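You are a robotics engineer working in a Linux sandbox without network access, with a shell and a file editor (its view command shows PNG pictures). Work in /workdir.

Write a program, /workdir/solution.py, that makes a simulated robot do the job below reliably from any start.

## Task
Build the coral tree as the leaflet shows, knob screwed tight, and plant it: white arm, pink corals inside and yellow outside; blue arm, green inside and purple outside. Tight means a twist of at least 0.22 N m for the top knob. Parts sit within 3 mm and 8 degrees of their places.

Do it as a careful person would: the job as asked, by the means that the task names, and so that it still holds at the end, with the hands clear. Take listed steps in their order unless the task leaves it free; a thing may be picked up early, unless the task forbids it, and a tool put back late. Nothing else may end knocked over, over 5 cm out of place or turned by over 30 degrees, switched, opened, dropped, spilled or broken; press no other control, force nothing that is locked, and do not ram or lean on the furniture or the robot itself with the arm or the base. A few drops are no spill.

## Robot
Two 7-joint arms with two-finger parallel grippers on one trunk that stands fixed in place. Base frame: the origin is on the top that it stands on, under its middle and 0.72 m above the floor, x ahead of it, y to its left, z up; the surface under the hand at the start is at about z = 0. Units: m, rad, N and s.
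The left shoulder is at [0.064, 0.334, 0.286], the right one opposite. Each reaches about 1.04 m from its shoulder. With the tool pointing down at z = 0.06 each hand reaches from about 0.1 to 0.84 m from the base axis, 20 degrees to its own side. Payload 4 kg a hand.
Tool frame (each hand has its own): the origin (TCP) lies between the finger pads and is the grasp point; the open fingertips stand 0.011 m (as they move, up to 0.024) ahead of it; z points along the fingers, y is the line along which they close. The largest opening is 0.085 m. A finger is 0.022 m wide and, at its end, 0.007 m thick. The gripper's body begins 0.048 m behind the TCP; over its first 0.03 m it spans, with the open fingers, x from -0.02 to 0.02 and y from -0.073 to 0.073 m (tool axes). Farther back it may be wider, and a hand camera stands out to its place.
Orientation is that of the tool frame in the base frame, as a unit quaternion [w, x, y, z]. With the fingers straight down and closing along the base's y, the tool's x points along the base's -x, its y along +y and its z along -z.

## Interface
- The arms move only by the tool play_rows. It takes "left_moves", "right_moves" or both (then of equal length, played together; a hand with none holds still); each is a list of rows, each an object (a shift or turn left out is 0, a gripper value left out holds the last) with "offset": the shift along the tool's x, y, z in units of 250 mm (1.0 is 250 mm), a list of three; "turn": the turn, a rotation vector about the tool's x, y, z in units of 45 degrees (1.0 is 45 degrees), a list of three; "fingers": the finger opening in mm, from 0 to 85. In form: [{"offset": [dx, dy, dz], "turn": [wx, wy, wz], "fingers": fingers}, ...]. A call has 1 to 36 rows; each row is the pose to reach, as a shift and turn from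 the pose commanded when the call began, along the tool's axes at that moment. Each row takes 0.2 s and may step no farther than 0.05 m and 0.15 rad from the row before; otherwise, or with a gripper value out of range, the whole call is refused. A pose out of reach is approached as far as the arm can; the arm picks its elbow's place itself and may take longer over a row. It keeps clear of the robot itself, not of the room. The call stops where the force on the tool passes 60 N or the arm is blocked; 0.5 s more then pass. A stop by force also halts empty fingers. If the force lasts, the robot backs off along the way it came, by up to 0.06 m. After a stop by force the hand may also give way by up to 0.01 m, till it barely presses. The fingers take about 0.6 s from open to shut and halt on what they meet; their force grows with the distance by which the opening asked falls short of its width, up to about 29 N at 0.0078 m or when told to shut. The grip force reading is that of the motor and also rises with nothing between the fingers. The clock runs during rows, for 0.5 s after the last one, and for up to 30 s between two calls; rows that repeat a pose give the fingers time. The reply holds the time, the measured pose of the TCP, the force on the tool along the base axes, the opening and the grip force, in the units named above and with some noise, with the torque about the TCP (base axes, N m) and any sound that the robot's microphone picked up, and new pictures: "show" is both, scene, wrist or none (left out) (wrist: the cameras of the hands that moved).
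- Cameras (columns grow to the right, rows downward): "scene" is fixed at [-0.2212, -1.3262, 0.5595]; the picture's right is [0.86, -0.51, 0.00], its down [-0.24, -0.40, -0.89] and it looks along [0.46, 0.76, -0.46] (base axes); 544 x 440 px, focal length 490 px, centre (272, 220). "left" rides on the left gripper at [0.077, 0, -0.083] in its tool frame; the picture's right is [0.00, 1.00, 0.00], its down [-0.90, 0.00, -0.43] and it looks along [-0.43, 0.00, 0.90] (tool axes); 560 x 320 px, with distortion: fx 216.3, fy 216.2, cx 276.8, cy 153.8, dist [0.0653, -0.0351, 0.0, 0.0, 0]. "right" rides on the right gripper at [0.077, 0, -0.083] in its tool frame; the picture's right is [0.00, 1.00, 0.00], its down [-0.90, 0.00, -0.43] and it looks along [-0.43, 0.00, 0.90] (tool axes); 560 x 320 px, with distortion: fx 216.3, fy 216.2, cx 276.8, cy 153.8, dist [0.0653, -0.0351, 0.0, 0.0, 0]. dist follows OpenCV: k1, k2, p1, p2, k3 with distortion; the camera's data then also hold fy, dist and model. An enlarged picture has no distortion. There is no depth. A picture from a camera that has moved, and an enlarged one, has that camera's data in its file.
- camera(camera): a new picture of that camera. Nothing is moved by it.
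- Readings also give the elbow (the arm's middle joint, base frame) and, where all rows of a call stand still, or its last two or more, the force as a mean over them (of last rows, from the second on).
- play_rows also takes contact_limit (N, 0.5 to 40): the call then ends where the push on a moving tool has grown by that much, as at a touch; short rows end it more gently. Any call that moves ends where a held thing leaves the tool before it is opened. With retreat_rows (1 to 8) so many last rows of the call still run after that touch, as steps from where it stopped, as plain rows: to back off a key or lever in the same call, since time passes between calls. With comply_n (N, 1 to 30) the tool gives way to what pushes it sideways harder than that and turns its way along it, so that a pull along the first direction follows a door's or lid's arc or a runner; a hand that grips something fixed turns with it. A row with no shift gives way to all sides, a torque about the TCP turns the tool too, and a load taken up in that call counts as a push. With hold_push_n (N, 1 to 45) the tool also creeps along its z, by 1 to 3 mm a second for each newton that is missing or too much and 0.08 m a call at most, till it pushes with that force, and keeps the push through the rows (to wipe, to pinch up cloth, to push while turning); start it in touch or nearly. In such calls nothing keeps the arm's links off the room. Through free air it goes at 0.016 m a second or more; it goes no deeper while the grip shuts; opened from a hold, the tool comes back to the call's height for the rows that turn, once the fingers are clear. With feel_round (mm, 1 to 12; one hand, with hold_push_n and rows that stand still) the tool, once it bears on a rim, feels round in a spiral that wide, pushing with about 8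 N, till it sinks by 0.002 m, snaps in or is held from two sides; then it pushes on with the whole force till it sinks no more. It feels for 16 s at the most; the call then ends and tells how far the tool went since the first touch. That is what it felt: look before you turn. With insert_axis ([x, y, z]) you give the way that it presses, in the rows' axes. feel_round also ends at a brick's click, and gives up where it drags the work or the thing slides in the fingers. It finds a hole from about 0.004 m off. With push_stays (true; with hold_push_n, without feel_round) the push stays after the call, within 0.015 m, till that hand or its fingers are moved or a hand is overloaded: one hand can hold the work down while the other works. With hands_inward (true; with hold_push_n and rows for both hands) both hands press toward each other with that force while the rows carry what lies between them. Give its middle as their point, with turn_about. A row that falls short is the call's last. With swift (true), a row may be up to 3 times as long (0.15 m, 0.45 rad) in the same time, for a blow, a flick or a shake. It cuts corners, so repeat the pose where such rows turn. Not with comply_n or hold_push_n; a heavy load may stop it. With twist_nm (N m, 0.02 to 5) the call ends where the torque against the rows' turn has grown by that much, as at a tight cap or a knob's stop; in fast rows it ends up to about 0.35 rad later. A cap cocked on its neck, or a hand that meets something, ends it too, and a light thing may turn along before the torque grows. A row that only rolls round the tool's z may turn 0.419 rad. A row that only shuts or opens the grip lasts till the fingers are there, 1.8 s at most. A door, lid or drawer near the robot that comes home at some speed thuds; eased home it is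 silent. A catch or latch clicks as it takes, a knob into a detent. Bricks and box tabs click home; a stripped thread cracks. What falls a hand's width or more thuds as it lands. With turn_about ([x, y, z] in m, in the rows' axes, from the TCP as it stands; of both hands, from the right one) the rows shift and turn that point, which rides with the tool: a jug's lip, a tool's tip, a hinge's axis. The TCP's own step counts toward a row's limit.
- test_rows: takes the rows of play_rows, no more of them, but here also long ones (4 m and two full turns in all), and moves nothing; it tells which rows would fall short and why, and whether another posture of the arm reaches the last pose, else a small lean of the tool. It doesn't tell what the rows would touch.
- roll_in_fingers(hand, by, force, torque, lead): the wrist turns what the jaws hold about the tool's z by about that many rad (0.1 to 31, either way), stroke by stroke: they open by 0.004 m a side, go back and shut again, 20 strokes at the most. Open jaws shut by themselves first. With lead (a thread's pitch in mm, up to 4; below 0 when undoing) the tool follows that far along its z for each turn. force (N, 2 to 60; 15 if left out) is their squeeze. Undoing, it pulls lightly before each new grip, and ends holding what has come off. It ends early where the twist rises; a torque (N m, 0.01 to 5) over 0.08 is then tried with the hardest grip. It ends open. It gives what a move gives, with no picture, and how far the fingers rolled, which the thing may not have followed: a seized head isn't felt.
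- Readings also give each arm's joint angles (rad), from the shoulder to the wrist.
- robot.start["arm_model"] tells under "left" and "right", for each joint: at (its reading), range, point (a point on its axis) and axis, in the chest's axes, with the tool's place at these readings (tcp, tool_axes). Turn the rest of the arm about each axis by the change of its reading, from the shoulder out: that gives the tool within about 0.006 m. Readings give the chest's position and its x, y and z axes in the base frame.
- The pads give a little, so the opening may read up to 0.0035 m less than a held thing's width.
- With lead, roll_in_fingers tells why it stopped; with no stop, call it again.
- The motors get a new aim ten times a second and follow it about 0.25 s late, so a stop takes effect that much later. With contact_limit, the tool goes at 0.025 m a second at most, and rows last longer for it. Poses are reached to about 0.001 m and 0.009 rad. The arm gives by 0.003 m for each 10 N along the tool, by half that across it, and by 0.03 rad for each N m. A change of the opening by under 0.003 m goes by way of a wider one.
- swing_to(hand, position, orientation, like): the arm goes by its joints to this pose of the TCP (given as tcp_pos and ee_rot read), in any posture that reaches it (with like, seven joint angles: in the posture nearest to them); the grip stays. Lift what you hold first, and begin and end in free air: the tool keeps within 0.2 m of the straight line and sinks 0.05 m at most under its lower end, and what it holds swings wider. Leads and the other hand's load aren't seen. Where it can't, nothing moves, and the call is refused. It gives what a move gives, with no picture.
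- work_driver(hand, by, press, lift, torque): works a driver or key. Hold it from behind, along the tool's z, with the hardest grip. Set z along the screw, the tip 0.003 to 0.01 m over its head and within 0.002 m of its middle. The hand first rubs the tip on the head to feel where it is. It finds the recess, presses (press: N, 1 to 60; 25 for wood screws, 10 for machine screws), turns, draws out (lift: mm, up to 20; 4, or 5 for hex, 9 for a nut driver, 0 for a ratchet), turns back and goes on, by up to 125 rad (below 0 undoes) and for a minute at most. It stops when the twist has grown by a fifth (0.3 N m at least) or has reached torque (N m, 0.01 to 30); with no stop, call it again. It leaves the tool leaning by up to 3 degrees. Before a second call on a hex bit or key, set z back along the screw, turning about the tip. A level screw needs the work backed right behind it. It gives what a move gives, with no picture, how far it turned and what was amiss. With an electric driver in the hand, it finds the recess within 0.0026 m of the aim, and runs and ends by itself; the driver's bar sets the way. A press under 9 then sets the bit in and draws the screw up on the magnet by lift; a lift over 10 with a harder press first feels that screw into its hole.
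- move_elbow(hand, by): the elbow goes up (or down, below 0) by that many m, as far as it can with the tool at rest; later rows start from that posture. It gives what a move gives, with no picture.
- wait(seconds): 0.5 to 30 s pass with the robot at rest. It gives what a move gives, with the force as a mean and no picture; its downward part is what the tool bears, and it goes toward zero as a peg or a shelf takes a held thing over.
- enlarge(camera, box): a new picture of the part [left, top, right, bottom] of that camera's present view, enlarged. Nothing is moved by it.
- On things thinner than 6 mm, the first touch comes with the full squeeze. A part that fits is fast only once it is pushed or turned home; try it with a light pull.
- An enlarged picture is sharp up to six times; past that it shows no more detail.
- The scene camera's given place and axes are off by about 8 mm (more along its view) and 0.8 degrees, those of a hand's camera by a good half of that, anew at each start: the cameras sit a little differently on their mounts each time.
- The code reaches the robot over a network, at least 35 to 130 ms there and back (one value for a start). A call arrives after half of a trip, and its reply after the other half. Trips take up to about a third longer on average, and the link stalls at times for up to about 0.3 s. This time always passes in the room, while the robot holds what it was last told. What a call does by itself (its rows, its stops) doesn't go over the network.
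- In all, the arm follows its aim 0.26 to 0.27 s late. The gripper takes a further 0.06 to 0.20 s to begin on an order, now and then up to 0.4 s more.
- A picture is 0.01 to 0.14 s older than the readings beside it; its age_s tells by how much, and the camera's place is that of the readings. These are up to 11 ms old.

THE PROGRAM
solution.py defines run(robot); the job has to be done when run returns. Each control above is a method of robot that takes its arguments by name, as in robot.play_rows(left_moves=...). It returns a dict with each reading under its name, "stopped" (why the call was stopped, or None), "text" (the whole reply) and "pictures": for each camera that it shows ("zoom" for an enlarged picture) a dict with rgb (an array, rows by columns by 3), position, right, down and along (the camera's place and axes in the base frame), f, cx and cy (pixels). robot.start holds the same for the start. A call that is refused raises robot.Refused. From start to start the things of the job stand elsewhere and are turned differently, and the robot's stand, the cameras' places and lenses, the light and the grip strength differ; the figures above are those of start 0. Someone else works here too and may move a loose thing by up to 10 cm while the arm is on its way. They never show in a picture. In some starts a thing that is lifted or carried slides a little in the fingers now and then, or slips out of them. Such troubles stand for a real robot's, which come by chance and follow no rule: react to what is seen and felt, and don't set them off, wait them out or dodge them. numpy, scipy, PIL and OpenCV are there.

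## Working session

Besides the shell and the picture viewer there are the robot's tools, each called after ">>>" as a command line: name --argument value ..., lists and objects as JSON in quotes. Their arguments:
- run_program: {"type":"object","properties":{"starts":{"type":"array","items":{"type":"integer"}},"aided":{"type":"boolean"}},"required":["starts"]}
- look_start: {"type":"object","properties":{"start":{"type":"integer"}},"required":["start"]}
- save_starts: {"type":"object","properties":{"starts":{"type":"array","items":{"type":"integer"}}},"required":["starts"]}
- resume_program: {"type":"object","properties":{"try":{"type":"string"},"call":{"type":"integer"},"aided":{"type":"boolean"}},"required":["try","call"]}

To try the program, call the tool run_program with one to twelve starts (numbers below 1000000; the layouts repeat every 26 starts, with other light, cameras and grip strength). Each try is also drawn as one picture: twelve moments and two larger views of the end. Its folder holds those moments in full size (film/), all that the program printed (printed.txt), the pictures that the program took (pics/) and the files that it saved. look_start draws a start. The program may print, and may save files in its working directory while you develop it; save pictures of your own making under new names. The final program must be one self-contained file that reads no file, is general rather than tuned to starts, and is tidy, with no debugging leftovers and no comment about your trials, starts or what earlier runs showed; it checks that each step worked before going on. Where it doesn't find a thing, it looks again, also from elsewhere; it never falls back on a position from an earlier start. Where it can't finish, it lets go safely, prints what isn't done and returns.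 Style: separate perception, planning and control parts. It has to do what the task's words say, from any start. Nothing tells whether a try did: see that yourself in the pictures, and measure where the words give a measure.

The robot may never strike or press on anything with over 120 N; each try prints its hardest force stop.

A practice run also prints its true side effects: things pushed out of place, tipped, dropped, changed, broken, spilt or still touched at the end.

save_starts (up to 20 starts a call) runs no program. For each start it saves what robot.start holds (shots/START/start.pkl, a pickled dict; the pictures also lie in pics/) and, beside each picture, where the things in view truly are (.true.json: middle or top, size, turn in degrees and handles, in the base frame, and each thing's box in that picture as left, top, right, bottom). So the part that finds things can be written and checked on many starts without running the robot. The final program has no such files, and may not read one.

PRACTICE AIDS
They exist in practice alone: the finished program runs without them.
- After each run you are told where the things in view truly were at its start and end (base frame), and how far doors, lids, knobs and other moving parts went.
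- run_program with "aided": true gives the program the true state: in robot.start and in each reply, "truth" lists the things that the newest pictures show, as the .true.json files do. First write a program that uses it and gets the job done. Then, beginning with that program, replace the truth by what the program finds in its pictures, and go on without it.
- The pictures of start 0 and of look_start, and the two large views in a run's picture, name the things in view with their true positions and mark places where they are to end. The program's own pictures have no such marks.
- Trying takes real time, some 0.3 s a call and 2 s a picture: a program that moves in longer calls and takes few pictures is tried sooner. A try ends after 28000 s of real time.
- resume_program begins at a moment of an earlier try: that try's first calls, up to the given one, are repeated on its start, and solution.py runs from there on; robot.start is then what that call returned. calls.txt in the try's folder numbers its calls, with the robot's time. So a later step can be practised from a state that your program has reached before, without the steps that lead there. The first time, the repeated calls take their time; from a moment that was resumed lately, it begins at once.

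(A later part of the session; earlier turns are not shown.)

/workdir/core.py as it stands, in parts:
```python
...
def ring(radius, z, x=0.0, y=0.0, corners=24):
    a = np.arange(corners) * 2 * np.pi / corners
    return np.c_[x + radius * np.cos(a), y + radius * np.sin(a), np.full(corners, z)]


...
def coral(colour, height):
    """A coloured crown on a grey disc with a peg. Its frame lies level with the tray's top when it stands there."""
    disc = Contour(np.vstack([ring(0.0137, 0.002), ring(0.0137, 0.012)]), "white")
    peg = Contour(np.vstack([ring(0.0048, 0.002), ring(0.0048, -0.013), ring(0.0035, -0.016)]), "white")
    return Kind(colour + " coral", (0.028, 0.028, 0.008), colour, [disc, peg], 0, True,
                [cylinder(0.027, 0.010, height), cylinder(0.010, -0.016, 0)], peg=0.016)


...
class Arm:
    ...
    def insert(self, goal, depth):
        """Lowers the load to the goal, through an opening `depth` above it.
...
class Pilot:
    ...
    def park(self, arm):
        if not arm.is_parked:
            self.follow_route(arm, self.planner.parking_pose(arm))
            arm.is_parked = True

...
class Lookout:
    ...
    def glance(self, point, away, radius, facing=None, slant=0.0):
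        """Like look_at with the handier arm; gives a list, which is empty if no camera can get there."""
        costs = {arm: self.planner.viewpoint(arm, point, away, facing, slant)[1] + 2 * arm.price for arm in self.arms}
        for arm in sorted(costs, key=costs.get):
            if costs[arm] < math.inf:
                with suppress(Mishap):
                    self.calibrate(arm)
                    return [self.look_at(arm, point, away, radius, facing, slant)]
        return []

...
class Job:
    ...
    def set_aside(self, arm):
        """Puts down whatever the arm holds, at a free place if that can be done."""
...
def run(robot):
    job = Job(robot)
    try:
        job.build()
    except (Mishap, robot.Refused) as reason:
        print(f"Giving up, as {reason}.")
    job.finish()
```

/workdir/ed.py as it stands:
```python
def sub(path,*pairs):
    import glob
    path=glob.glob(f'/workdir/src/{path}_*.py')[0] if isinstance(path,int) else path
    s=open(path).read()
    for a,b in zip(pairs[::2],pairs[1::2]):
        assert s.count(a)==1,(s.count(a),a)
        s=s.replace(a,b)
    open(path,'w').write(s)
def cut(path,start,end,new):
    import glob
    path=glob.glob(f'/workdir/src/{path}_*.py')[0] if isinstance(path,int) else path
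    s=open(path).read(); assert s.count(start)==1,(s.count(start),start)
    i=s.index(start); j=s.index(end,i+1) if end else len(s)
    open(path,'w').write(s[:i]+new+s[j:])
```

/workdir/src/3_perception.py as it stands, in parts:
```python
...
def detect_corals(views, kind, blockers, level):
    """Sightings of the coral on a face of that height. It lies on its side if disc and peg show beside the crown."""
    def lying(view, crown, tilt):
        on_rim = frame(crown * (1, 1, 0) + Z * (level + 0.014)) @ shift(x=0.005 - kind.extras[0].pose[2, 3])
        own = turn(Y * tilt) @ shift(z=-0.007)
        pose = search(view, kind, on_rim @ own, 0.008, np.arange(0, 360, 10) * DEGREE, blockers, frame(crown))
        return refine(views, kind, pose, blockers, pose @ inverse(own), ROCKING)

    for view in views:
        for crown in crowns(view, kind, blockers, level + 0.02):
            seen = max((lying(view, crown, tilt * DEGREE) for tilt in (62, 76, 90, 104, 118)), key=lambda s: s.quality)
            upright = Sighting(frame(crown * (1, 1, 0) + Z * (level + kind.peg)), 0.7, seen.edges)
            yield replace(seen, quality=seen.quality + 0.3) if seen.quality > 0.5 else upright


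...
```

```bash
cd /workdir && cat logx.py dropc.py mock.py ev.sh lg.sh; cat t38.py
```

```text
import pickle as _pk, time as _tm, traceback as _tb, sys as _sys
np.set_printoptions(precision=2, suppress=True, linewidth=220)
_LOG = {"pics": [], "events": []}
_F = None
_T = [0.0]
def log(*a):
    print("%6.1f" % _T[0], *a, file=_F, flush=True)
def lean(pose): return math.acos(np.clip(pose[2, 2], -1, 1))
def _p(T):
    return "%s yaw %.1f lean %.1f" % (np.round(T[:3, 3] * 1e3, 1), math.degrees(math.atan2(T[1, 0], T[0, 0])), math.degrees(lean(T)))
def _wrap(cls, name, after):
    f = getattr(cls, name)
    def g(self, *a, **k):
        t = _tm.time()
        try:
            r = f(self, *a, **k)
        except Exception as e:
            log("!!", name, repr(e)[:300]); raise
        after(self, r, a, k, _tm.time() - t)
        return r
    setattr(cls, name, g)
class _Spy:
    def __init__(s, r): s._r = r
    def __getattr__(s, n):
        f = getattr(s._r, n)
        if n in ("start", "Refused"): return f
        def g(**k):
            try: r = f(**k)
            except s._r.Refused as e: log("!! refused:", str(e)[:400]); raise
            _Spy.n += 1; _Spy.last = r
            _T[0] = r.get("t", _T[0])
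            extra = [l for l in r["text"].split("\n") if not l.startswith(("left", "right", "chest", "t:", "truth", "hardest", "stops so") + ("stopped",) * (n == "play_rows"))]
            if extra and n != "enlarge": log("   text:", extra)
            return r
        return g
_Spy.n = 0
def _state(a):
    return "#%d %s %s err %s F %s M %s op %.1f q %s" % (_Spy.n, a.side[0], _p(a.pose), np.round((a.reading - a.aim)[:3, 3] * 1e3, 1), np.array(_Spy.last[a.side + "_force"]), a.torque, a.opening * 1e3, a.joints)
_wrap(Arm, "play", lambda a, r, x, k, t: log("  play", len(x[0]), k or "", _state(a), r or ""))
_wrap(Arm, "swing", lambda a, r, x, k, t: log("  swing", _state(a), "" if r else "!! REFUSED %s" % x[0]))
def _pic(a, v, x, k, t):
    p = dict(_Spy.last["pictures"]["zoom"]); v.number = len(_LOG["pics"])
    p.update(hand=a.side, opening=a.opening, joints=a.joints, truth=_Spy.last.get("truth"), call=_Spy.n, error=a.camera.error.copy(), gains=a.camera.gains,
             tag="/".join(f.name for f in _tb.extract_stack()[-6:-2] if f.name != "g")[-28:],
             things=[(t.kind.name, t.pose.copy(), t.state) for t in _JOB[0].scene.things], load=a.load and (a.load.kind.name, a.in_hand.copy()))
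    _LOG["pics"].append(p); log("  pic", v.number, p["tag"], "bias", a.bias * 1e3)
_wrap(Arm, "photograph", _pic)
_JOB = []
_wrap(Job, "__init__", lambda j, *a: _JOB.append(j))
_wrap(Scene, "candidates", lambda s, r, a, k, t: log("candidates", a[1].name, "%.1fs" % t, [(round(float(x.quality), 2), _p(x.pose)[:-9]) for x in r[:4]]))
_locate = locate
def locate(view, kind, pose, blockers=(), *a, **k):
    seen = _locate(view, kind, pose, blockers, *a, **k)
    name = _sys._getframe(1).f_code.co_name
    if name in ("locate_held", "update_by_hole", "is_at_hand"): _seen(name, view, kind, pose, blockers, seen)
    return seen
_wrap(Scene, "sight", lambda s, r, a, k, t: _seen("sight%d" % len(a[0]), a[0][0], a[1].kind, a[1].pose, s.blockers(a[1]), r))
def _seen(name, view, kind, pose, blockers, seen):
        d = inverse(view.tool) @ seen.pose @ inverse(pose) @ view.tool
        m = apply(seen.pose, kind.middle) - apply(pose, kind.middle)
        log("    seen", kind.name, name, "q %.2f sight %.2f col %.2f" % (seen.quality, seen.in_sight, colour_share(view, kind, seen.pose, blockers)), "d", m * 1e3, "tool", m @ view.tool[:3, :3] * 1e3, "rot", rotation_vector(d) / DEGREE)
_wrap(Scene, "lacks", lambda s, r, a, k, t: log("    lacks", a[1].kind.name, r, crown_shares(a[0], [a[1].pose], s.blockers(a[1]))))
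_wrap(Thing, "lose", lambda s, *a: log("LOST", s.kind.name))
_wrap(Scene, "review", lambda s, *a: log("    reviewed", [(t.kind.name, _p(t.pose)[:-9]) for t in s.things if t.kind in ARMS + (STAND, TRAY)]))
_wrap(Job, "deliver", lambda *a: None)
_wrap(Job, "fetch", lambda *a: None)
_wrap(Job, "build", lambda *a: None)
_check = Arm.check_grip
def _checked(a, stopped):
    try:
        _check(a, stopped)
    except Mishap:
        log("DROP", _state(a), _Spy.last["stopped"]); raise
Arm.check_grip = _checked
def _plan(p):
    return "%s %s tilt %.0f off %.0f gap %.0f cost %.2f (pick %.2f) from %s to %s" % (p.thing.kind.name, p.arm.side, math.degrees(math.asin(p.grip.tool[2, 0])), p.grip.tool[0, 3] * 1e3, (p.pick.opening - p.grip.width) * 500, p.cost, p.pick.cost, _p(p.thing.pose), _p(p.seat.pose @ p.turned))
_f = Job.fetch
def _fetch(j, p):
    log("FETCH", _plan(p)); _LOG["events"].append((_Spy.n, _snap(j))); return _f(j, p)
Job.fetch = _fetch
def _snap(j):
    s = j.scene
    return dict(things=[(t.kind.name, t.pose.copy(), s.things.index(t.base) if t.base else None, t.state) for t in s.things], span=s.span,
                leaflet=[(x.pose, x.size) for x in s.leaflet], unknown=[(x.pose, x.size) for x in s.unknown],
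                arms=[(dict(a.camera.__dict__), a.is_parked, a.bias, a.aim) for a in j.arms])
_run = run
def run(robot):
    global _F
    _F = open("log.txt", "w"); t = _tm.time()
    _LOG["start"] = _Spy(robot).start
    try:
        _run(_Spy(robot))
    except BaseException:
        print(_tb.format_exc()[-900:]); log(_tb.format_exc())
    finally:
        _pk.dump(_LOG, open("log.pkl", "wb"))
        print("sim %.0f s, real %.0f s, %d calls, %d pictures" % (_T[0], _tm.time() - t, _Spy.n, len(_LOG["pics"])))
_f2 = Job.fetch; _DONE = set(); _RNG = []
def _fetch2(j, p):
    _f2(j, p)
    t, arm = p.thing, p.arm
    if not _RNG: _RNG.append(np.random.default_rng(int(j.scene.things[1].pose[0, 3] * 1e3)))
    rng = _RNG[0]
    if t in _DONE or t.is_toppled: return
    _DONE.add(t)
    if rng.uniform() > (0.6 if t.kind.peg else 0.3 if t.kind in (LONG_COLLAR, KNOB, SHORT_COLLAR) else 0): return
    a = rng.uniform(0, 6.28); side = np.array([math.cos(a), math.sin(a), 0]) * rng.choice([.003, .005, .008])
    if not t.kind.peg:
        arm.move(shift(z=-.02) @ arm.pose @ turn(Y * (.8 if arm.pose[2, 0] < 0 else -.8)))
    start = arm.pose; w = arm.opening
    arm.play([np.r_[side @ start[:3, :3], 0, 0, 0] * k for k in range(1, 5)], w + .012)
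    log('!! FORCED', t.kind.name)
    arm.set_fingers(0.0)
Job.fetch = _fetch2
from dev import *
import core
CLOCK=[0]
def _set(a,pose):
    q=a.kinematics.solve(pose,a.joints)
    assert q is not None and a.kinematics.strain(q)<math.inf,('unreachable',P(pose),q)
    a.reading=a.aim=pose; a.joints=q
def move(a,goal,speed=.2,**k):
    CLOCK[0]+=distance(a.aim,goal)/speed+.7
    for p in straight(a.aim,goal): _set(a,p)
def swing(a,q):
    goal=a.kinematics.forward(q)[2]; CLOCK[0]+=abs(q-a.joints).max()/.32+1; a.joints=q; _set(a,goal); return True
def fingers(a,o): a.opening=o or W[0]
W=[0]
_rise=Arm.rise
def rise(a,by):
    try: _rise(a,by)
    except AssertionError: pass
Arm.rise=rise
Arm.move=move; Arm.swing=swing; Arm.set_fingers=fingers; Arm.photograph=lambda *a:None
Scene.follow=Scene.update=lambda *a,**k:True
Scene.lacks=lambda *a:False
Scene.is_at_hand=lambda *a:True
Job.check_aim=lambda *a:True
Lookout.review=lambda *a:[]
Lookout.trace=lambda s,t:t.pose
core.locate_held=lambda *a:Sighting(None,0,[])
Arm.screw_tight=lambda *a:True
Lookout.calibrate=lambda j,a:setattr(a.camera,'is_calibrated',True)
f=Job.fetch; OUT=[]
def fetch(j,p):
    W[0]=p.grip.width
    OUT.append("%s%s:%s t%.0f o%.0f g%.0f c%.1f"%(p.thing.kind.name[:3],'' if p.seat.base and p.seat.base.kind is not TRAY else '*RELAY',p.arm.side[0],math.degrees(math.asin(p.grip.tool[2,0])),p.grip.tool[0,3]*1e3,(p.pick.opening-p.grip.width)*500,p.cost))
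    return f(j,p)
Job.fetch=fetch
def mock(n):
    r=FakeRobot(); r.start=pickle.load(open(f'shots/{n}/start.pkl','rb')); job=Job(r); restore(job,pickle.load(open(f'scenes/{n}.pkl','rb')))
    for a in job.arms: swing(a,a.kinematics.solve(job.planner.parking_pose(a))); a.is_parked=a.side=='left'
    job.arms[0].camera.is_calibrated=True; sc=job.scene; sc.span=(); sc.fence()
    if len(sc.leaflet)==2: sc.leaflet.append(block(((sc.leaflet[1].pose@shift(-(1+.1595)/2))[0,3]+.18,2),(-2,2),(0,.33)))
    for a in job.arms: a.camera.gains=1
    return job
if __name__=='__main__':
  for n in sys.argv[1:]:
    job=mock(n); OUT.clear(); CLOCK[0]=0; t=time.time()
    try:
        job.lookout.survey=lambda:None; job.build(); [job.pilot.park(a) for a in job.arms]; assert not job.planner.open_steps()
    except Exception as e:
        import traceback; OUT.append('FAIL %r %s'%(e,[f.name for f in traceback.extract_tb(e.__traceback__)]))
    print(n,'cpu %.0f sim %.0f'%(time.time()-t,CLOCK[0]),' | '.join(OUT))
#!/bin/bash
# ev.sh RUN : only the notable lines
./lg.sh $1 FETCH 330 | grep -E "FETCH|!!|DROP|stopped|feel_round|went since|fell short|candidates|LOST" | grep -v -E "roll_in|twist_nm" | sed -e 's/err \[[^]]*\] //' -e 's/; the commanded pose.*//' -e 's/ lean [0-9.]*//g' -e "s/'hold_push_n': 8, //" -e "s/, 'insert_axis.*}/}/" -e 's/ cost.*from/ from/' | cut -c1-${2:-200}
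#!/bin/bash
# lg.sh RUN [from-pattern]
sed -n "/${2:-FETCH}/,\$p" runs/$1/log.txt | sed -e 's/ q \[.*\]//' -e 's/bias.*//' -e 's/  */ /g' -e 's/\[ /[/g' -e 's/ \]/]/g' -e "s/'contact_limit'/cl/" -e 's/the force on the tool changed by as much as was asked/CONTACT/' | sed '/Traceback/,$d' | sed -e "s/, 'insert_axis[^}]*}/}/" | cut -c1-${3:-200}
from dev import *
import core,os
ref=core.refine; Q=[]
def r2(*a,**k):
    s=ref(*a,**k); Q.append(s); return s
core.refine=r2
def cases(pats):
  for run in RUNS(*pats):
    G,job=load(run); L=G['pics']
    for i in (range(36,65,4) if '022' in run else [i for i in range(1,len(L)-1) if 'hunt/inspect' in L[i]['tag'] and 'hunt/inspect' not in L[i-1]['tag']]):
        w=scene_at(G,job,i-1); vs=[view_of(G,job,j) for j in (i,i+1)]; sc=job.scene
        if sc.lost() and sc.lost()[0].kind.peg and (run,i)!=('022_start3',60): yield run,i,sc,vs,sc.lost()[0]
if __name__=='__main__':
  ims=[];lab=[]
  for k in CORALS:
    for c in k.contours: c.cues=os.environ.get('CUES',c.cues)
  for run,i,sc,vs,t in cases(sys.argv[1:]):
    Q.clear(); r=sc.candidates(vs,t.kind,True)[:1]
    if not r: continue
    b=max((s for s in Q if distance(s.pose,r[0].pose)<.05),key=lambda s:s.quality); v=vs[0]
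    im=v.raw.copy(); wire(v,im,[x.moved(r[0].pose) for x in t.kind.solids[::2]]) if r[0].pose[2,2]<.9 else 0
    ims.append(crop(v,im,r[0].pose[:3,3],.045,170)); lab.append('%s %d %.2f %.0f'%(run[2]+run[9:],i,b.quality,lean(b.pose)/DEGREE))
  print(os.environ.get('CUES'),' '.join(l.split()[2] for l in lab))
  sheet(ims,'tmp/a.png',9,1,lab)
```

```bash
cd /workdir && cat > /tmp/e.py <<'EOF'
import sys; sys.path.insert(0,'/workdir')
from ed import *
sub(2,'ring(0.0137, 0.012)]), "white")','ring(0.0137, 0.012)]), "white slate")','ring(0.0035, -0.016)]), "white")','ring(0.0035, -0.016)]), "white slate")')
sub(3,'if seen.quality > 0.5 else upright','if seen.quality > 0.52 else upright')
sub(7,'''    except (Mishap, robot.Refused) as reason:''','''    except Exception as reason:''',
'''            with suppress(Mishap):
                self.set_aside(arm)
                self.pilot.park(arm)''','''            with suppress(Mishap, arm.robot.Refused):
                self.set_aside(arm)
                self.pilot.park(arm)''')
EOF
python /tmp/e.py && python build.py logx.py && (timeout 500 python mock.py 0 3 8 > /tmp/m1.txt & timeout 500 python mock.py 1 4 22 > /tmp/m2.txt; wait; cat /tmp/m1.txt /tmp/m2.txt)
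```

```text
0 cpu 31 sim 523 bal:r t-12 o0 g11 c1.4 | bal*RELAY:r t-30 o-6 g4 c6.9 | bal:r t-0 o0 g11 c1.9 | lon:r t-48 o-12 g11 c1.6 | whi:r t-22 o50 g11 c1.4 | lon:r t-48 o-12 g11 c1.4 | blu:r t-12 o-33 g11 c1.0 | sho:r t-0 o-0 g11 c0.8 | num:r t-12 o2 g11 c0.5 | top*RELAY:r t-22 o3 g11 c2.7 | top:r t-0 o-0 g11 c0.3 | pin:r t-12 o-2 g11 c1.6 | pin:r t-22 o-3 g11 c2.9 | yel:r t-12 o-1 g11 c0.8 | yel:r t-12 o-0 g11 c1.7 | gre:r t-12 o-2 g11 c0.9 | gre:r t-12 o-2 g11 c1.4 | pur:r t-0 o-0 g11 c0.4 | pur:r t-12 o-2 g11 c0.8
3 cpu 10 sim 533 bal:l t-12 o-0 g11 c2.9 | bal:r t-22 o0 g11 c2.0 | lon:r t-48 o12 g11 c1.3 | whi:r t-22 o50 g11 c1.4 | lon:l t48 o0 g11 c2.9 | blu:r t-12 o33 g11 c2.0 | sho:r t-12 o-0 g11 c0.9 | num:r t-0 o0 g11 c0.3 | top:r t-0 o-0 g11 c0.2 | pin:r t-22 o2 g11 c1.3 | pin:r t-12 o-2 g11 c1.6 | yel:r t-0 o-0 g11 c1.1 | yel:r t-12 o2 g11 c1.1 | gre:r t-0 o0 g11 c0.4 | gre:r t-0 o0 g11 c0.5 | pur:r t-0 o0 g11 c0.5 | pur:r t-0 o0 g11 c0.5
8 cpu 43 sim 648 bal:l t-12 o-0 g11 c2.9 | bal:r t-0 o0 g11 c2.5 | lon*RELAY:r t12 o2 g11 c2.3 | lon:r t-48 o12 g11 c1.4 | sho*RELAY:r t-12 o-0 g11 c2.0 | top*RELAY:r t-0 o-0 g11 c0.9 | whi:r t-22 o50 g11 c1.5 | lon:l t48 o12 g11 c3.1 | blu:l t12 o33 g11 c1.1 | sho:l t12 o3 g11 c1.2 | num:l t-0 o-0 g11 c0.3 | top:l t-0 o-0 g11 c0.4 | pin:l t-12 o2 g11 c1.6 | pin:r t-12 o2 g11 c3.0 | yel:r t-12 o-2 g11 c1.4 | yel:r t-22 o-0 g11 c2.0 | gre:r t-12 o-2 g11 c1.1 | pur*RELAY:r t-22 o2 g11 c3.7 | gre:r t-30 o3 g11 c1.7 | pur:r t-0 o0 g11 c0.6 | pur:r t-12 o-1 g11 c0.8
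1 cpu 16 sim 511 bal:r t-12 o-0 g11 c0.6 | bal*RELAY:r t-22 o-4 g11 c5.4 | bal:l t30 o0 g11 c3.7 | lon:r t-48 o-12 g11 c2.6 | whi:r t-22 o-50 g11 c1.6 | lon:r t48 o-0 g11 c1.4 | blu:r t12 o33 g11 c0.9 | sho:r t-30 o0 g11 c2.4 | num:r t-0 o-0 g11 c0.3 | top:r t-0 o0 g11 c2.2 | pin:r t-12 o2 g11 c1.4 | pin:r t-12 o2 g11 c1.5 | yel:r t-0 o0 g11 c0.4 | yel:r t-12 o0 g11 c1.5 | gre:r t-0 o0 g11 c0.4 | gre:r t-12 o2 g11 c1.0 | pur:r t-0 o0 g11 c0.6 | pur:r t-0 o0 g11 c0.4
4 cpu 23 sim 539 bal:r t-0 o0 g11 c2.7 | bal*RELAY:r t22 o-4 g11 c2.3 | bal:r t-12 o0 g11 c0.6 | lon:r t-48 o12 g11 c1.5 | sho*RELAY:r t-12 o-0 g11 c2.2 | whi:r t-22 o50 g11 c1.3 | lon:r t-48 o-0 g11 c2.4 | blu:r t-12 o33 g11 c1.0 | sho:r t-0 o-0 g11 c0.9 | num:r t-0 o0 g11 c0.3 | top:r t-0 o-0 g11 c0.3 | pin:r t-22 o2 g11 c1.2 | pin:r t-12 o-2 g11 c1.6 | yel:r t-0 o-0 g11 c1.0 | yel:r t-12 o1 g11 c1.1 | gre:r t-0 o0 g11 c0.3 | gre:r t-0 o0 g11 c0.5 | pur:r t-0 o0 g11 c0.4 | pur:r t-0 o0 g11 c0.4
22 cpu 30 sim 572 bal:r t-12 o-0 g11 c1.2 | bal*RELAY:r t-30 o6 g11 c5.6 | bal:l t-22 o0 g11 c3.4 | lon:r t-48 o-0 g11 c2.2 | top*RELAY:r t-22 o3 g11 c1.5 | whi:r t-22 o-35 g11 c1.7 | lon:r t48 o-12 g11 c1.4 | blu:r t12 o-33 g11 c1.1 | sho:r t12 o3 g11 c0.8 | num:r t-0 o0 g11 c0.3 | top:r t-0 o0 g11 c0.3 | pin:r t-12 o2 g11 c1.5 | pin:r t-12 o2 g11 c2.2 | yel:r t-0 o0 g11 c0.4 | yel:r t-12 o0 g11 c1.8 | gre:r t-0 o0 g11 c0.5 | gre:r t-12 o2 g11 c1.3 | pur:r t-0 o0 g11 c0.4 | pur:r t-12 o2 g11 c0.8
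```

>>> run_program --starts '[104,105,121,122,126,127,128,129]'

```text
start 104: the program ran to its end; ended at 1212 s after 467 calls; force stops 0; side effects: none; picture: runs/026_start104/film.png
truly, at the start (base frame, m): ballast weight middle [0.162, -0.366, 0.008], turned -104.0 degrees; ballast weight middle [0.395, -0.311, 0.008], turned -84.0 degrees; long collar middle [0.105, -0.747, 0.025], turned -65.0 degrees; white arm middle [0.247, -0.917, 0.006], turned -6.0 degrees; long collar middle [0.16, -0.674, 0.025], turned -97.0 degrees; blue arm middle [0.272, -0.825, 0.006], turned 1.0 degrees; short collar middle [0.298, -0.75, 0.013], turned -85.0 degrees; number tag middle [0.337, -0.678, 0.004], turned -88.0 degrees; pink coral middle [0.186, -0.188, 0.033], turned -103.0 degrees; pink coral middle [0.304, -0.158, 0.033], turned -53.0 degrees; yellow coral middle [0.356, -0.171, 0.041], turned -103.0 degrees; yellow coral middle [0.238, -0.2, 0.041], turned -53.0 degrees; green coral middle [0.199, -0.133, 0.029], turned -103.0 degrees; green coral middle [0.291, -0.213, 0.029], turned -53.0 degrees; purple coral middle [0.251, -0.146, 0.037], turned -103.0 degrees; purple coral middle [0.343, -0.226, 0.037], turned -53.0 degrees
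truly, at the end (base frame, m): ballast weight middle [0.289, -0.448, 0.02], turned -90.0 degrees; ballast weight middle [0.289, -0.592, 0.02], turned 90.0 degrees; long collar middle [0.289, -0.52, 0.037], turned 0.0 degrees; white arm middle [0.289, -0.52, 0.068], turned 90.0 degrees; long collar middle [0.288, -0.519, 0.099], turned 0.0 degrees; blue arm middle [0.289, -0.52, 0.13], turned -179.0 degrees; short collar middle [0.288, -0.519, 0.148], turned -90.0 degrees; number tag middle [0.289, -0.52, 0.165], turned -90.0 degrees; pink coral middle [0.289, -0.6, 0.083], turned 151.0 degrees; pink coral middle [0.289, -0.439, 0.083], turned 15.0 degrees; yellow coral middle [0.289, -0.39, 0.091], turned -90.0 degrees; yellow coral middle [0.288, -0.65, 0.091], turned 154.0 degrees; green coral middle [0.229, -0.521, 0.141], turned 120.0 degrees; green coral middle [0.349, -0.519, 0.141], turned -58.0 degrees; purple coral middle [0.179, -0.521, 0.148], turned 118.0 degrees; purple coral middle [0.399, -0.519, 0.148], turned -119.0 degrees
Trying again, as the top knob is not where it was.
The coral tree is built, tight and planted.
sim 1212 s, real 1190 s, 466 calls, 80 pictures

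start 105: the program ran to its end; ended at 1039 s after 412 calls; force stops 0; side effects: none; picture: runs/026_start105/film.png
truly, at the start (base frame, m): ballast weight middle [0.215, -0.334, 0.008], turned -106.0 degrees; ballast weight middle [0.414, -0.389, 0.008], turned -94.0 degrees; long collar middle [0.109, -0.686, 0.025], turned -103.0 degrees; white arm middle [0.368, -0.911, 0.006], turned 14.0 degrees; long collar middle [0.244, -0.737, 0.025], turned -85.0 degrees; blue arm middle [0.231, -0.799, 0.006], turned 3.0 degrees; short collar middle [0.247, -0.668, 0.013], turned -103.0 degrees; number tag middle [0.409, -0.709, 0.004], turned -63.0 degrees; pink coral middle [0.274, -0.232, 0.033], turned -83.0 degrees; pink coral middle [0.374, -0.163, 0.033], turned -33.0 degrees; yellow coral middle [0.428, -0.156, 0.041], turned -83.0 degrees; yellow coral middle [0.328, -0.225, 0.041], turned -33.0 degrees; green coral middle [0.267, -0.176, 0.029], turned -83.0 degrees; green coral middle [0.381, -0.218, 0.029], turned -33.0 degrees; purple coral middle [0.321, -0.17, 0.037], turned -83.0 degrees; purple coral middle [0.435, -0.212, 0.037], turned -33.0 degrees
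truly, at the end (base frame, m): ballast weight middle [0.29, -0.448, 0.02], turned 90.0 degrees; ballast weight middle [0.291, -0.592, 0.02], turned -90.0 degrees; long collar middle [0.291, -0.521, 0.099], turned -90.0 degrees; white arm middle [0.291, -0.521, 0.068], turned 91.0 degrees; long collar middle [0.29, -0.521, 0.037], turned 90.0 degrees; blue arm middle [0.29, -0.521, 0.13], turned 0.0 degrees; short collar middle [0.291, -0.521, 0.148], turned -1.0 degrees; number tag middle [0.29, -0.521, 0.165], turned -91.0 degrees; pink coral middle [0.289, -0.44, 0.083], turned -29.0 degrees; pink coral middle [0.292, -0.6, 0.083], turned -115.0 degrees; yellow coral middle [0.293, -0.651, 0.091], turned 121.0 degrees; yellow coral middle [0.288, -0.39, 0.091], turned -72.0 degrees; green coral middle [0.35, -0.522, 0.141], turned -105.0 degrees; green coral middle [0.231, -0.521, 0.141], turned -44.0 degrees; purple coral middle [0.4, -0.521, 0.148], turned -150.0 degrees; purple coral middle [0.18, -0.521, 0.148], turned -102.0 degrees
The coral tree is built, tight and planted.
sim 1039 s, real 1015 s, 412 calls, 71 pictures

start 121: the program ran to its end; ended at 912 s after 382 calls; force stops 0; side effects: none; picture: runs/026_start121/film.png
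truly, at the start (base frame, m): ballast weight middle [0.206, -0.301, 0.008], turned -110.0 degrees; ballast weight middle [0.388, -0.292, 0.008], turned -122.0 degrees; long collar middle [0.051, -0.606, 0.025], turned -63.0 degrees; white arm middle [0.372, -0.923, 0.006], turned 3.0 degrees; long collar middle [0.125, -0.718, 0.025], turned -75.0 degrees; blue arm middle [0.23, -0.82, 0.006], turned -9.0 degrees; short collar middle [0.398, -0.661, 0.013], turned -112.0 degrees; number tag middle [0.392, -0.725, 0.004], turned -85.0 degrees; pink coral middle [0.223, -0.193, 0.033], turned -83.0 degrees; pink coral middle [0.323, -0.124, 0.033], turned -33.0 degrees; yellow coral middle [0.376, -0.117, 0.041], turned -83.0 degrees; yellow coral middle [0.276, -0.187, 0.041], turned -33.0 degrees; green coral middle [0.215, -0.138, 0.029], turned -83.0 degrees; green coral middle [0.33, -0.179, 0.029], turned -33.0 degrees; purple coral middle [0.269, -0.131, 0.037], turned -83.0 degrees; purple coral middle [0.384, -0.173, 0.037], turned -33.0 degrees
truly, at the end (base frame, m): ballast weight middle [0.291, -0.448, 0.02], turned 90.0 degrees; ballast weight middle [0.29, -0.592, 0.02], turned 90.0 degrees; long collar middle [0.291, -0.519, 0.099], turned -90.0 degrees; white arm middle [0.291, -0.52, 0.068], turned 90.0 degrees; long collar middle [0.291, -0.519, 0.037], turned -90.0 degrees; blue arm middle [0.291, -0.52, 0.13], turned 0.0 degrees; short collar middle [0.291, -0.52, 0.148], turned -91.0 degrees; number tag middle [0.291, -0.52, 0.165], turned -90.0 degrees; pink coral middle [0.29, -0.44, 0.083], turned -32.0 degrees; pink coral middle [0.291, -0.6, 0.083], turned -120.0 degrees; yellow coral middle [0.291, -0.65, 0.091], turned 120.0 degrees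; yellow coral middle [0.291, -0.39, 0.091], turned -75.0 degrees; green coral middle [0.231, -0.519, 0.141], turned 119.0 degrees; green coral middle [0.351, -0.52, 0.141], turned -43.0 degrees; purple coral middle [0.181, -0.519, 0.148], turned 179.0 degrees; purple coral middle [0.401, -0.522, 0.148], turned -105.0 degrees
The coral tree is built, tight and planted.
sim 912 s, real 915 s, 382 calls, 61 pictures

start 122: the program ran to its end; ended at 333 s after 83 calls; force stops 0; side effects: none; picture: runs/026_start122/film.png
truly, at the start (base frame, m): ballast weight middle [0.178, -0.319, 0.008], turned -79.0 degrees; ballast weight middle [0.426, -0.303, 0.008], turned -103.0 degrees; long collar middle [0.17, -0.722, 0.025], turned -116.0 degrees; white arm middle [0.306, -0.935, 0.006], turned -1.0 degrees; long collar middle [0.163, -0.604, 0.025], turned -118.0 degrees; blue arm middle [0.282, -0.843, 0.006], turned 6.0 degrees; short collar middle [0.329, -0.777, 0.013], turned -86.0 degrees; number tag middle [0.4, -0.747, 0.004], turned -84.0 degrees; pink coral middle [0.148, -0.244, 0.033], turned -84.0 degrees; pink coral middle [0.249, -0.177, 0.033], turned -34.0 degrees; yellow coral middle [0.303, -0.171, 0.041], turned -84.0 degrees; yellow coral middle [0.201, -0.238, 0.041], turned -34.0 degrees; green coral middle [0.255, -0.232, 0.029], turned -34.0 degrees; purple coral middle [0.195, -0.183, 0.037], turned -84.0 degrees; purple coral middle [0.309, -0.227, 0.037], turned -34.0 degrees; top knob middle [0.349, -0.315, 0.018], turned -64.0 degrees
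truly, at the end (base frame, m): ballast weight middle [0.178, -0.319, 0.008], turned -79.0 degrees; ballast weight middle [0.29, -0.591, 0.02], turned 90.0 degrees; long collar middle [0.17, -0.722, 0.025], turned -116.0 degrees; white arm middle [0.306, -0.935, 0.006], turned -1.0 degrees; long collar middle [0.163, -0.604, 0.025], turned -118.0 degrees; blue arm middle [0.282, -0.843, 0.006], turned 6.0 degrees; short collar middle [0.329, -0.777, 0.013], turned -86.0 degrees; number tag middle [0.4, -0.747, 0.004], turned -84.0 degrees; pink coral middle [0.148, -0.244, 0.033], turned -84.0 degrees; pink coral middle [0.249, -0.177, 0.033], turned -34.0 degrees; yellow coral middle [0.303, -0.171, 0.041], turned -84.0 degrees; yellow coral middle [0.201, -0.238, 0.041], turned -34.0 degrees; green coral middle [0.142, -0.188, 0.029], turned -84.0 degrees; green coral middle [0.255, -0.232, 0.029], turned -34.0 degrees; purple coral middle [0.195, -0.183, 0.037], turned -84.0 degrees; purple coral middle [0.309, -0.227, 0.037], turned -34.0 degrees
Trying again, as no hand can bring the ballast weight to its place.
Trying again, as no hand can bring the ballast weight to its place.
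Trying again, as no hand can bring the ballast weight to its place.
Trying again, as no hand can bring the ballast weight to its place.
Giving up, as no hand can bring the ballast weight to its place.
Not done: ballast weight, long collar, white arm, long collar, blue arm, short collar, number tag, top knob, pink coral, pink coral, yellow coral, yellow coral, green coral, green coral, purple coral, purple coral, tightening the knob.
sim 333 s, real 362 s, 83 calls, 24 pictures

start 126: the program ran to its end; ended at 1229 s after 503 calls; force stops 0; side effects: none; picture: runs/026_start126/film.png
truly, at the start (base frame, m): ballast weight middle [0.195, -0.33, 0.008], turned -78.0 degrees; ballast weight middle [0.372, -0.309, 0.008], turned -82.0 degrees; long collar middle [0.046, -0.612, 0.025], turned -78.0 degrees; white arm middle [0.36, -0.907, 0.006], turned 6.0 degrees; long collar middle [0.19, -0.667, 0.025], turned -115.0 degrees; blue arm middle [0.27, -0.812, 0.006], turned 4.0 degrees; short collar middle [0.341, -0.732, 0.013], turned -93.0 degrees; number tag middle [0.398, -0.731, 0.004], turned -86.0 degrees; pink coral middle [0.216, -0.219, 0.033], turned -89.0 degrees; pink coral middle [0.322, -0.16, 0.033], turned -39.0 degrees; yellow coral middle [0.376, -0.159, 0.041], turned -89.0 degrees; yellow coral middle [0.27, -0.217, 0.041], turned -39.0 degrees; green coral middle [0.214, -0.163, 0.029], turned -89.0 degrees; green coral middle [0.324, -0.216, 0.029], turned -39.0 degrees; purple coral middle [0.268, -0.162, 0.037], turned -89.0 degrees; purple coral middle [0.378, -0.215, 0.037], turned -39.0 degrees
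truly, at the end (base frame, m): ballast weight middle [0.29, -0.447, 0.02], turned -90.0 degrees; ballast weight middle [0.29, -0.592, 0.02], turned 90.0 degrees; long collar middle [0.29, -0.52, 0.037], turned -90.0 degrees; white arm middle [0.289, -0.519, 0.068], turned 90.0 degrees; long collar middle [0.289, -0.52, 0.099], turned -90.0 degrees; blue arm middle [0.29, -0.52, 0.13], turned 180.0 degrees; short collar middle [0.29, -0.519, 0.148], turned -90.0 degrees; number tag middle [0.29, -0.519, 0.165], turned -91.0 degrees; pink coral middle [0.29, -0.439, 0.083], turned -29.0 degrees; pink coral middle [0.289, -0.6, 0.083], turned -119.0 degrees; yellow coral middle [0.289, -0.65, 0.091], turned 119.0 degrees; yellow coral middle [0.29, -0.39, 0.091], turned -76.0 degrees; green coral middle [0.229, -0.52, 0.141], turned 104.0 degrees; green coral middle [0.349, -0.52, 0.141], turned -44.0 degrees; purple coral middle [0.179, -0.519, 0.148], turned 140.0 degrees; purple coral middle [0.399, -0.521, 0.148], turned -136.0 degrees
Trying again, as there is no clear way for the arm.
The coral tree is built, tight and planted.
sim 1229 s, real 1205 s, 492 calls, 80 pictures

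start 127: the program ran to its end; ended at 1133 s after 450 calls; force stops 0; side effects: none; picture: runs/026_start127/film.png
truly, at the start (base frame, m): ballast weight middle [0.19, -0.291, 0.008], turned -92.0 degrees; ballast weight middle [0.41, -0.365, 0.008], turned -81.0 degrees; long collar middle [0.105, -0.626, 0.025], turned -103.0 degrees; white arm middle [0.209, -0.913, 0.006], turned 8.0 degrees; long collar middle [0.192, -0.682, 0.025], turned -119.0 degrees; blue arm middle [0.257, -0.813, 0.006], turned 3.0 degrees; short collar middle [0.335, -0.696, 0.013], turned -113.0 degrees; number tag middle [0.412, -0.716, 0.004], turned -86.0 degrees; pink coral middle [0.108, -0.201, 0.033], turned -83.0 degrees; pink coral middle [0.208, -0.132, 0.033], turned -33.0 degrees; yellow coral middle [0.261, -0.125, 0.041], turned -83.0 degrees; yellow coral middle [0.162, -0.195, 0.041], turned -33.0 degrees; green coral middle [0.101, -0.146, 0.029], turned -83.0 degrees; green coral middle [0.215, -0.187, 0.029], turned -33.0 degrees; purple coral middle [0.154, -0.139, 0.037], turned -83.0 degrees; purple coral middle [0.269, -0.181, 0.037], turned -33.0 degrees
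truly, at the end (base frame, m): ballast weight middle [0.29, -0.449, 0.02], turned -90.0 degrees; ballast weight middle [0.29, -0.592, 0.02], turned 90.0 degrees; long collar middle [0.29, -0.52, 0.099], turned -90.0 degrees; white arm middle [0.29, -0.52, 0.068], turned -90.0 degrees; long collar middle [0.29, -0.52, 0.037], turned -90.0 degrees; blue arm middle [0.29, -0.52, 0.13], turned 0.0 degrees; short collar middle [0.29, -0.52, 0.148], turned -90.0 degrees; number tag middle [0.29, -0.52, 0.165], turned -90.0 degrees; pink coral middle [0.291, -0.6, 0.083], turned 168.0 degrees; pink coral middle [0.29, -0.44, 0.083], turned 14.0 degrees; yellow coral middle [0.29, -0.39, 0.091], turned -75.0 degrees; yellow coral middle [0.29, -0.649, 0.091], turned 166.0 degrees; green coral middle [0.35, -0.52, 0.141], turned 165.0 degrees; green coral middle [0.23, -0.52, 0.141], turned 166.0 degrees; purple coral middle [0.4, -0.52, 0.149], turned -163.0 degrees; purple coral middle [0.179, -0.519, 0.148], turned -178.0 degrees
The coral tree is built, tight and planted.
sim 1133 s, real 1157 s, 450 calls, 74 pictures

start 128: the program ran to its end; ended at 1066 s after 424 calls; force stops 0; side effects: none; picture: runs/026_start128/film.png
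truly, at the start (base frame, m): ballast weight middle [0.165, -0.335, 0.008], turned -81.0 degrees; ballast weight middle [0.417, -0.357, 0.008], turned -117.0 degrees; long collar middle [0.111, -0.737, 0.025], turned -70.0 degrees; white arm middle [0.316, -0.912, 0.006], turned -9.0 degrees; long collar middle [0.179, -0.707, 0.025], turned -104.0 degrees; blue arm middle [0.208, -0.816, 0.006], turned -5.0 degrees; short collar middle [0.235, -0.733, 0.013], turned -54.0 degrees; number tag middle [0.407, -0.64, 0.004], turned -64.0 degrees; pink coral middle [0.293, -0.211, 0.033], turned -94.0 degrees; pink coral middle [0.405, -0.163, 0.033], turned -44.0 degrees; yellow coral middle [0.459, -0.167, 0.041], turned -94.0 degrees; yellow coral middle [0.347, -0.215, 0.041], turned -44.0 degrees; green coral middle [0.298, -0.155, 0.029], turned -94.0 degrees; green coral middle [0.401, -0.219, 0.029], turned -44.0 degrees; purple coral middle [0.351, -0.159, 0.037], turned -94.0 degrees; purple coral middle [0.455, -0.223, 0.037], turned -44.0 degrees
truly, at the end (base frame, m): ballast weight middle [0.291, -0.449, 0.02], turned -91.0 degrees; ballast weight middle [0.29, -0.594, 0.02], turned -91.0 degrees; long collar middle [0.291, -0.521, 0.037], turned -1.0 degrees; white arm middle [0.291, -0.521, 0.068], turned 89.0 degrees; long collar middle [0.29, -0.521, 0.099], turned -1.0 degrees; blue arm middle [0.291, -0.522, 0.13], turned 179.0 degrees; short collar middle [0.29, -0.521, 0.148], turned -1.0 degrees; number tag middle [0.291, -0.521, 0.165], turned -91.0 degrees; pink coral middle [0.293, -0.441, 0.083], turned -31.0 degrees; pink coral middle [0.29, -0.602, 0.083], turned -120.0 degrees; yellow coral middle [0.293, -0.391, 0.091], turned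 -92.0 degrees; yellow coral middle [0.288, -0.651, 0.091], turned -180.0 degrees; green coral middle [0.351, -0.522, 0.141], turned -106.0 degrees; green coral middle [0.232, -0.521, 0.141], turned -45.0 degrees; purple coral middle [0.4, -0.523, 0.148], turned -151.0 degrees; purple coral middle [0.18, -0.52, 0.148], turned -116.0 degrees
The coral tree is built, tight and planted.
sim 1066 s, real 1051 s, 424 calls, 72 pictures

start 129: the program ran to its end; ended at 1040 s after 432 calls; force stops 0; side effects: none; picture: runs/026_start129/film.png
truly, at the start (base frame, m): ballast weight middle [0.17, -0.358, 0.008], turned -122.0 degrees; ballast weight middle [0.379, -0.331, 0.008], turned -94.0 degrees; long collar middle [0.061, -0.634, 0.025], turned -117.0 degrees; white arm middle [0.205, -0.915, 0.006], turned -18.0 degrees; long collar middle [0.155, -0.606, 0.025], turned -67.0 degrees; blue arm middle [0.228, -0.801, 0.006], turned 3.0 degrees; short collar middle [0.315, -0.683, 0.013], turned -119.0 degrees; number tag middle [0.4, -0.683, 0.004], turned -88.0 degrees; pink coral middle [0.275, -0.181, 0.033], turned -107.0 degrees; pink coral middle [0.395, -0.159, 0.033], turned -57.0 degrees; yellow coral middle [0.447, -0.175, 0.041], turned -107.0 degrees; yellow coral middle [0.327, -0.197, 0.041], turned -57.0 degrees; green coral middle [0.292, -0.127, 0.029], turned -107.0 degrees; green coral middle [0.379, -0.213, 0.029], turned -57.0 degrees; purple coral middle [0.343, -0.144, 0.037], turned -107.0 degrees; purple coral middle [0.43, -0.229, 0.037], turned -57.0 degrees
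truly, at the end (base frame, m): ballast weight middle [0.29, -0.448, 0.02], turned 87.0 degrees; ballast weight middle [0.285, -0.592, 0.02], turned -92.0 degrees; long collar middle [0.286, -0.519, 0.099], turned 178.0 degrees; white arm middle [0.287, -0.519, 0.068], turned 88.0 degrees; long collar middle [0.286, -0.519, 0.037], turned -2.0 degrees; blue arm middle [0.287, -0.519, 0.13], turned -3.0 degrees; short collar middle [0.287, -0.52, 0.148], turned -91.0 degrees; number tag middle [0.287, -0.519, 0.165], turned -92.0 degrees; pink coral middle [0.29, -0.439, 0.083], turned -32.0 degrees; pink coral middle [0.284, -0.599, 0.083], turned -136.0 degrees; yellow coral middle [0.291, -0.389, 0.091], turned -122.0 degrees; yellow coral middle [0.281, -0.648, 0.091], turned 133.0 degrees; green coral middle [0.346, -0.522, 0.141], turned 102.0 degrees; green coral middle [0.227, -0.517, 0.141], turned -48.0 degrees; purple coral middle [0.397, -0.524, 0.148], turned -168.0 degrees; purple coral middle [0.177, -0.515, 0.148], turned -115.0 degrees
The coral tree is built, tight and planted.
sim 1040 s, real 1057 s, 432 calls, 74 pictures
```

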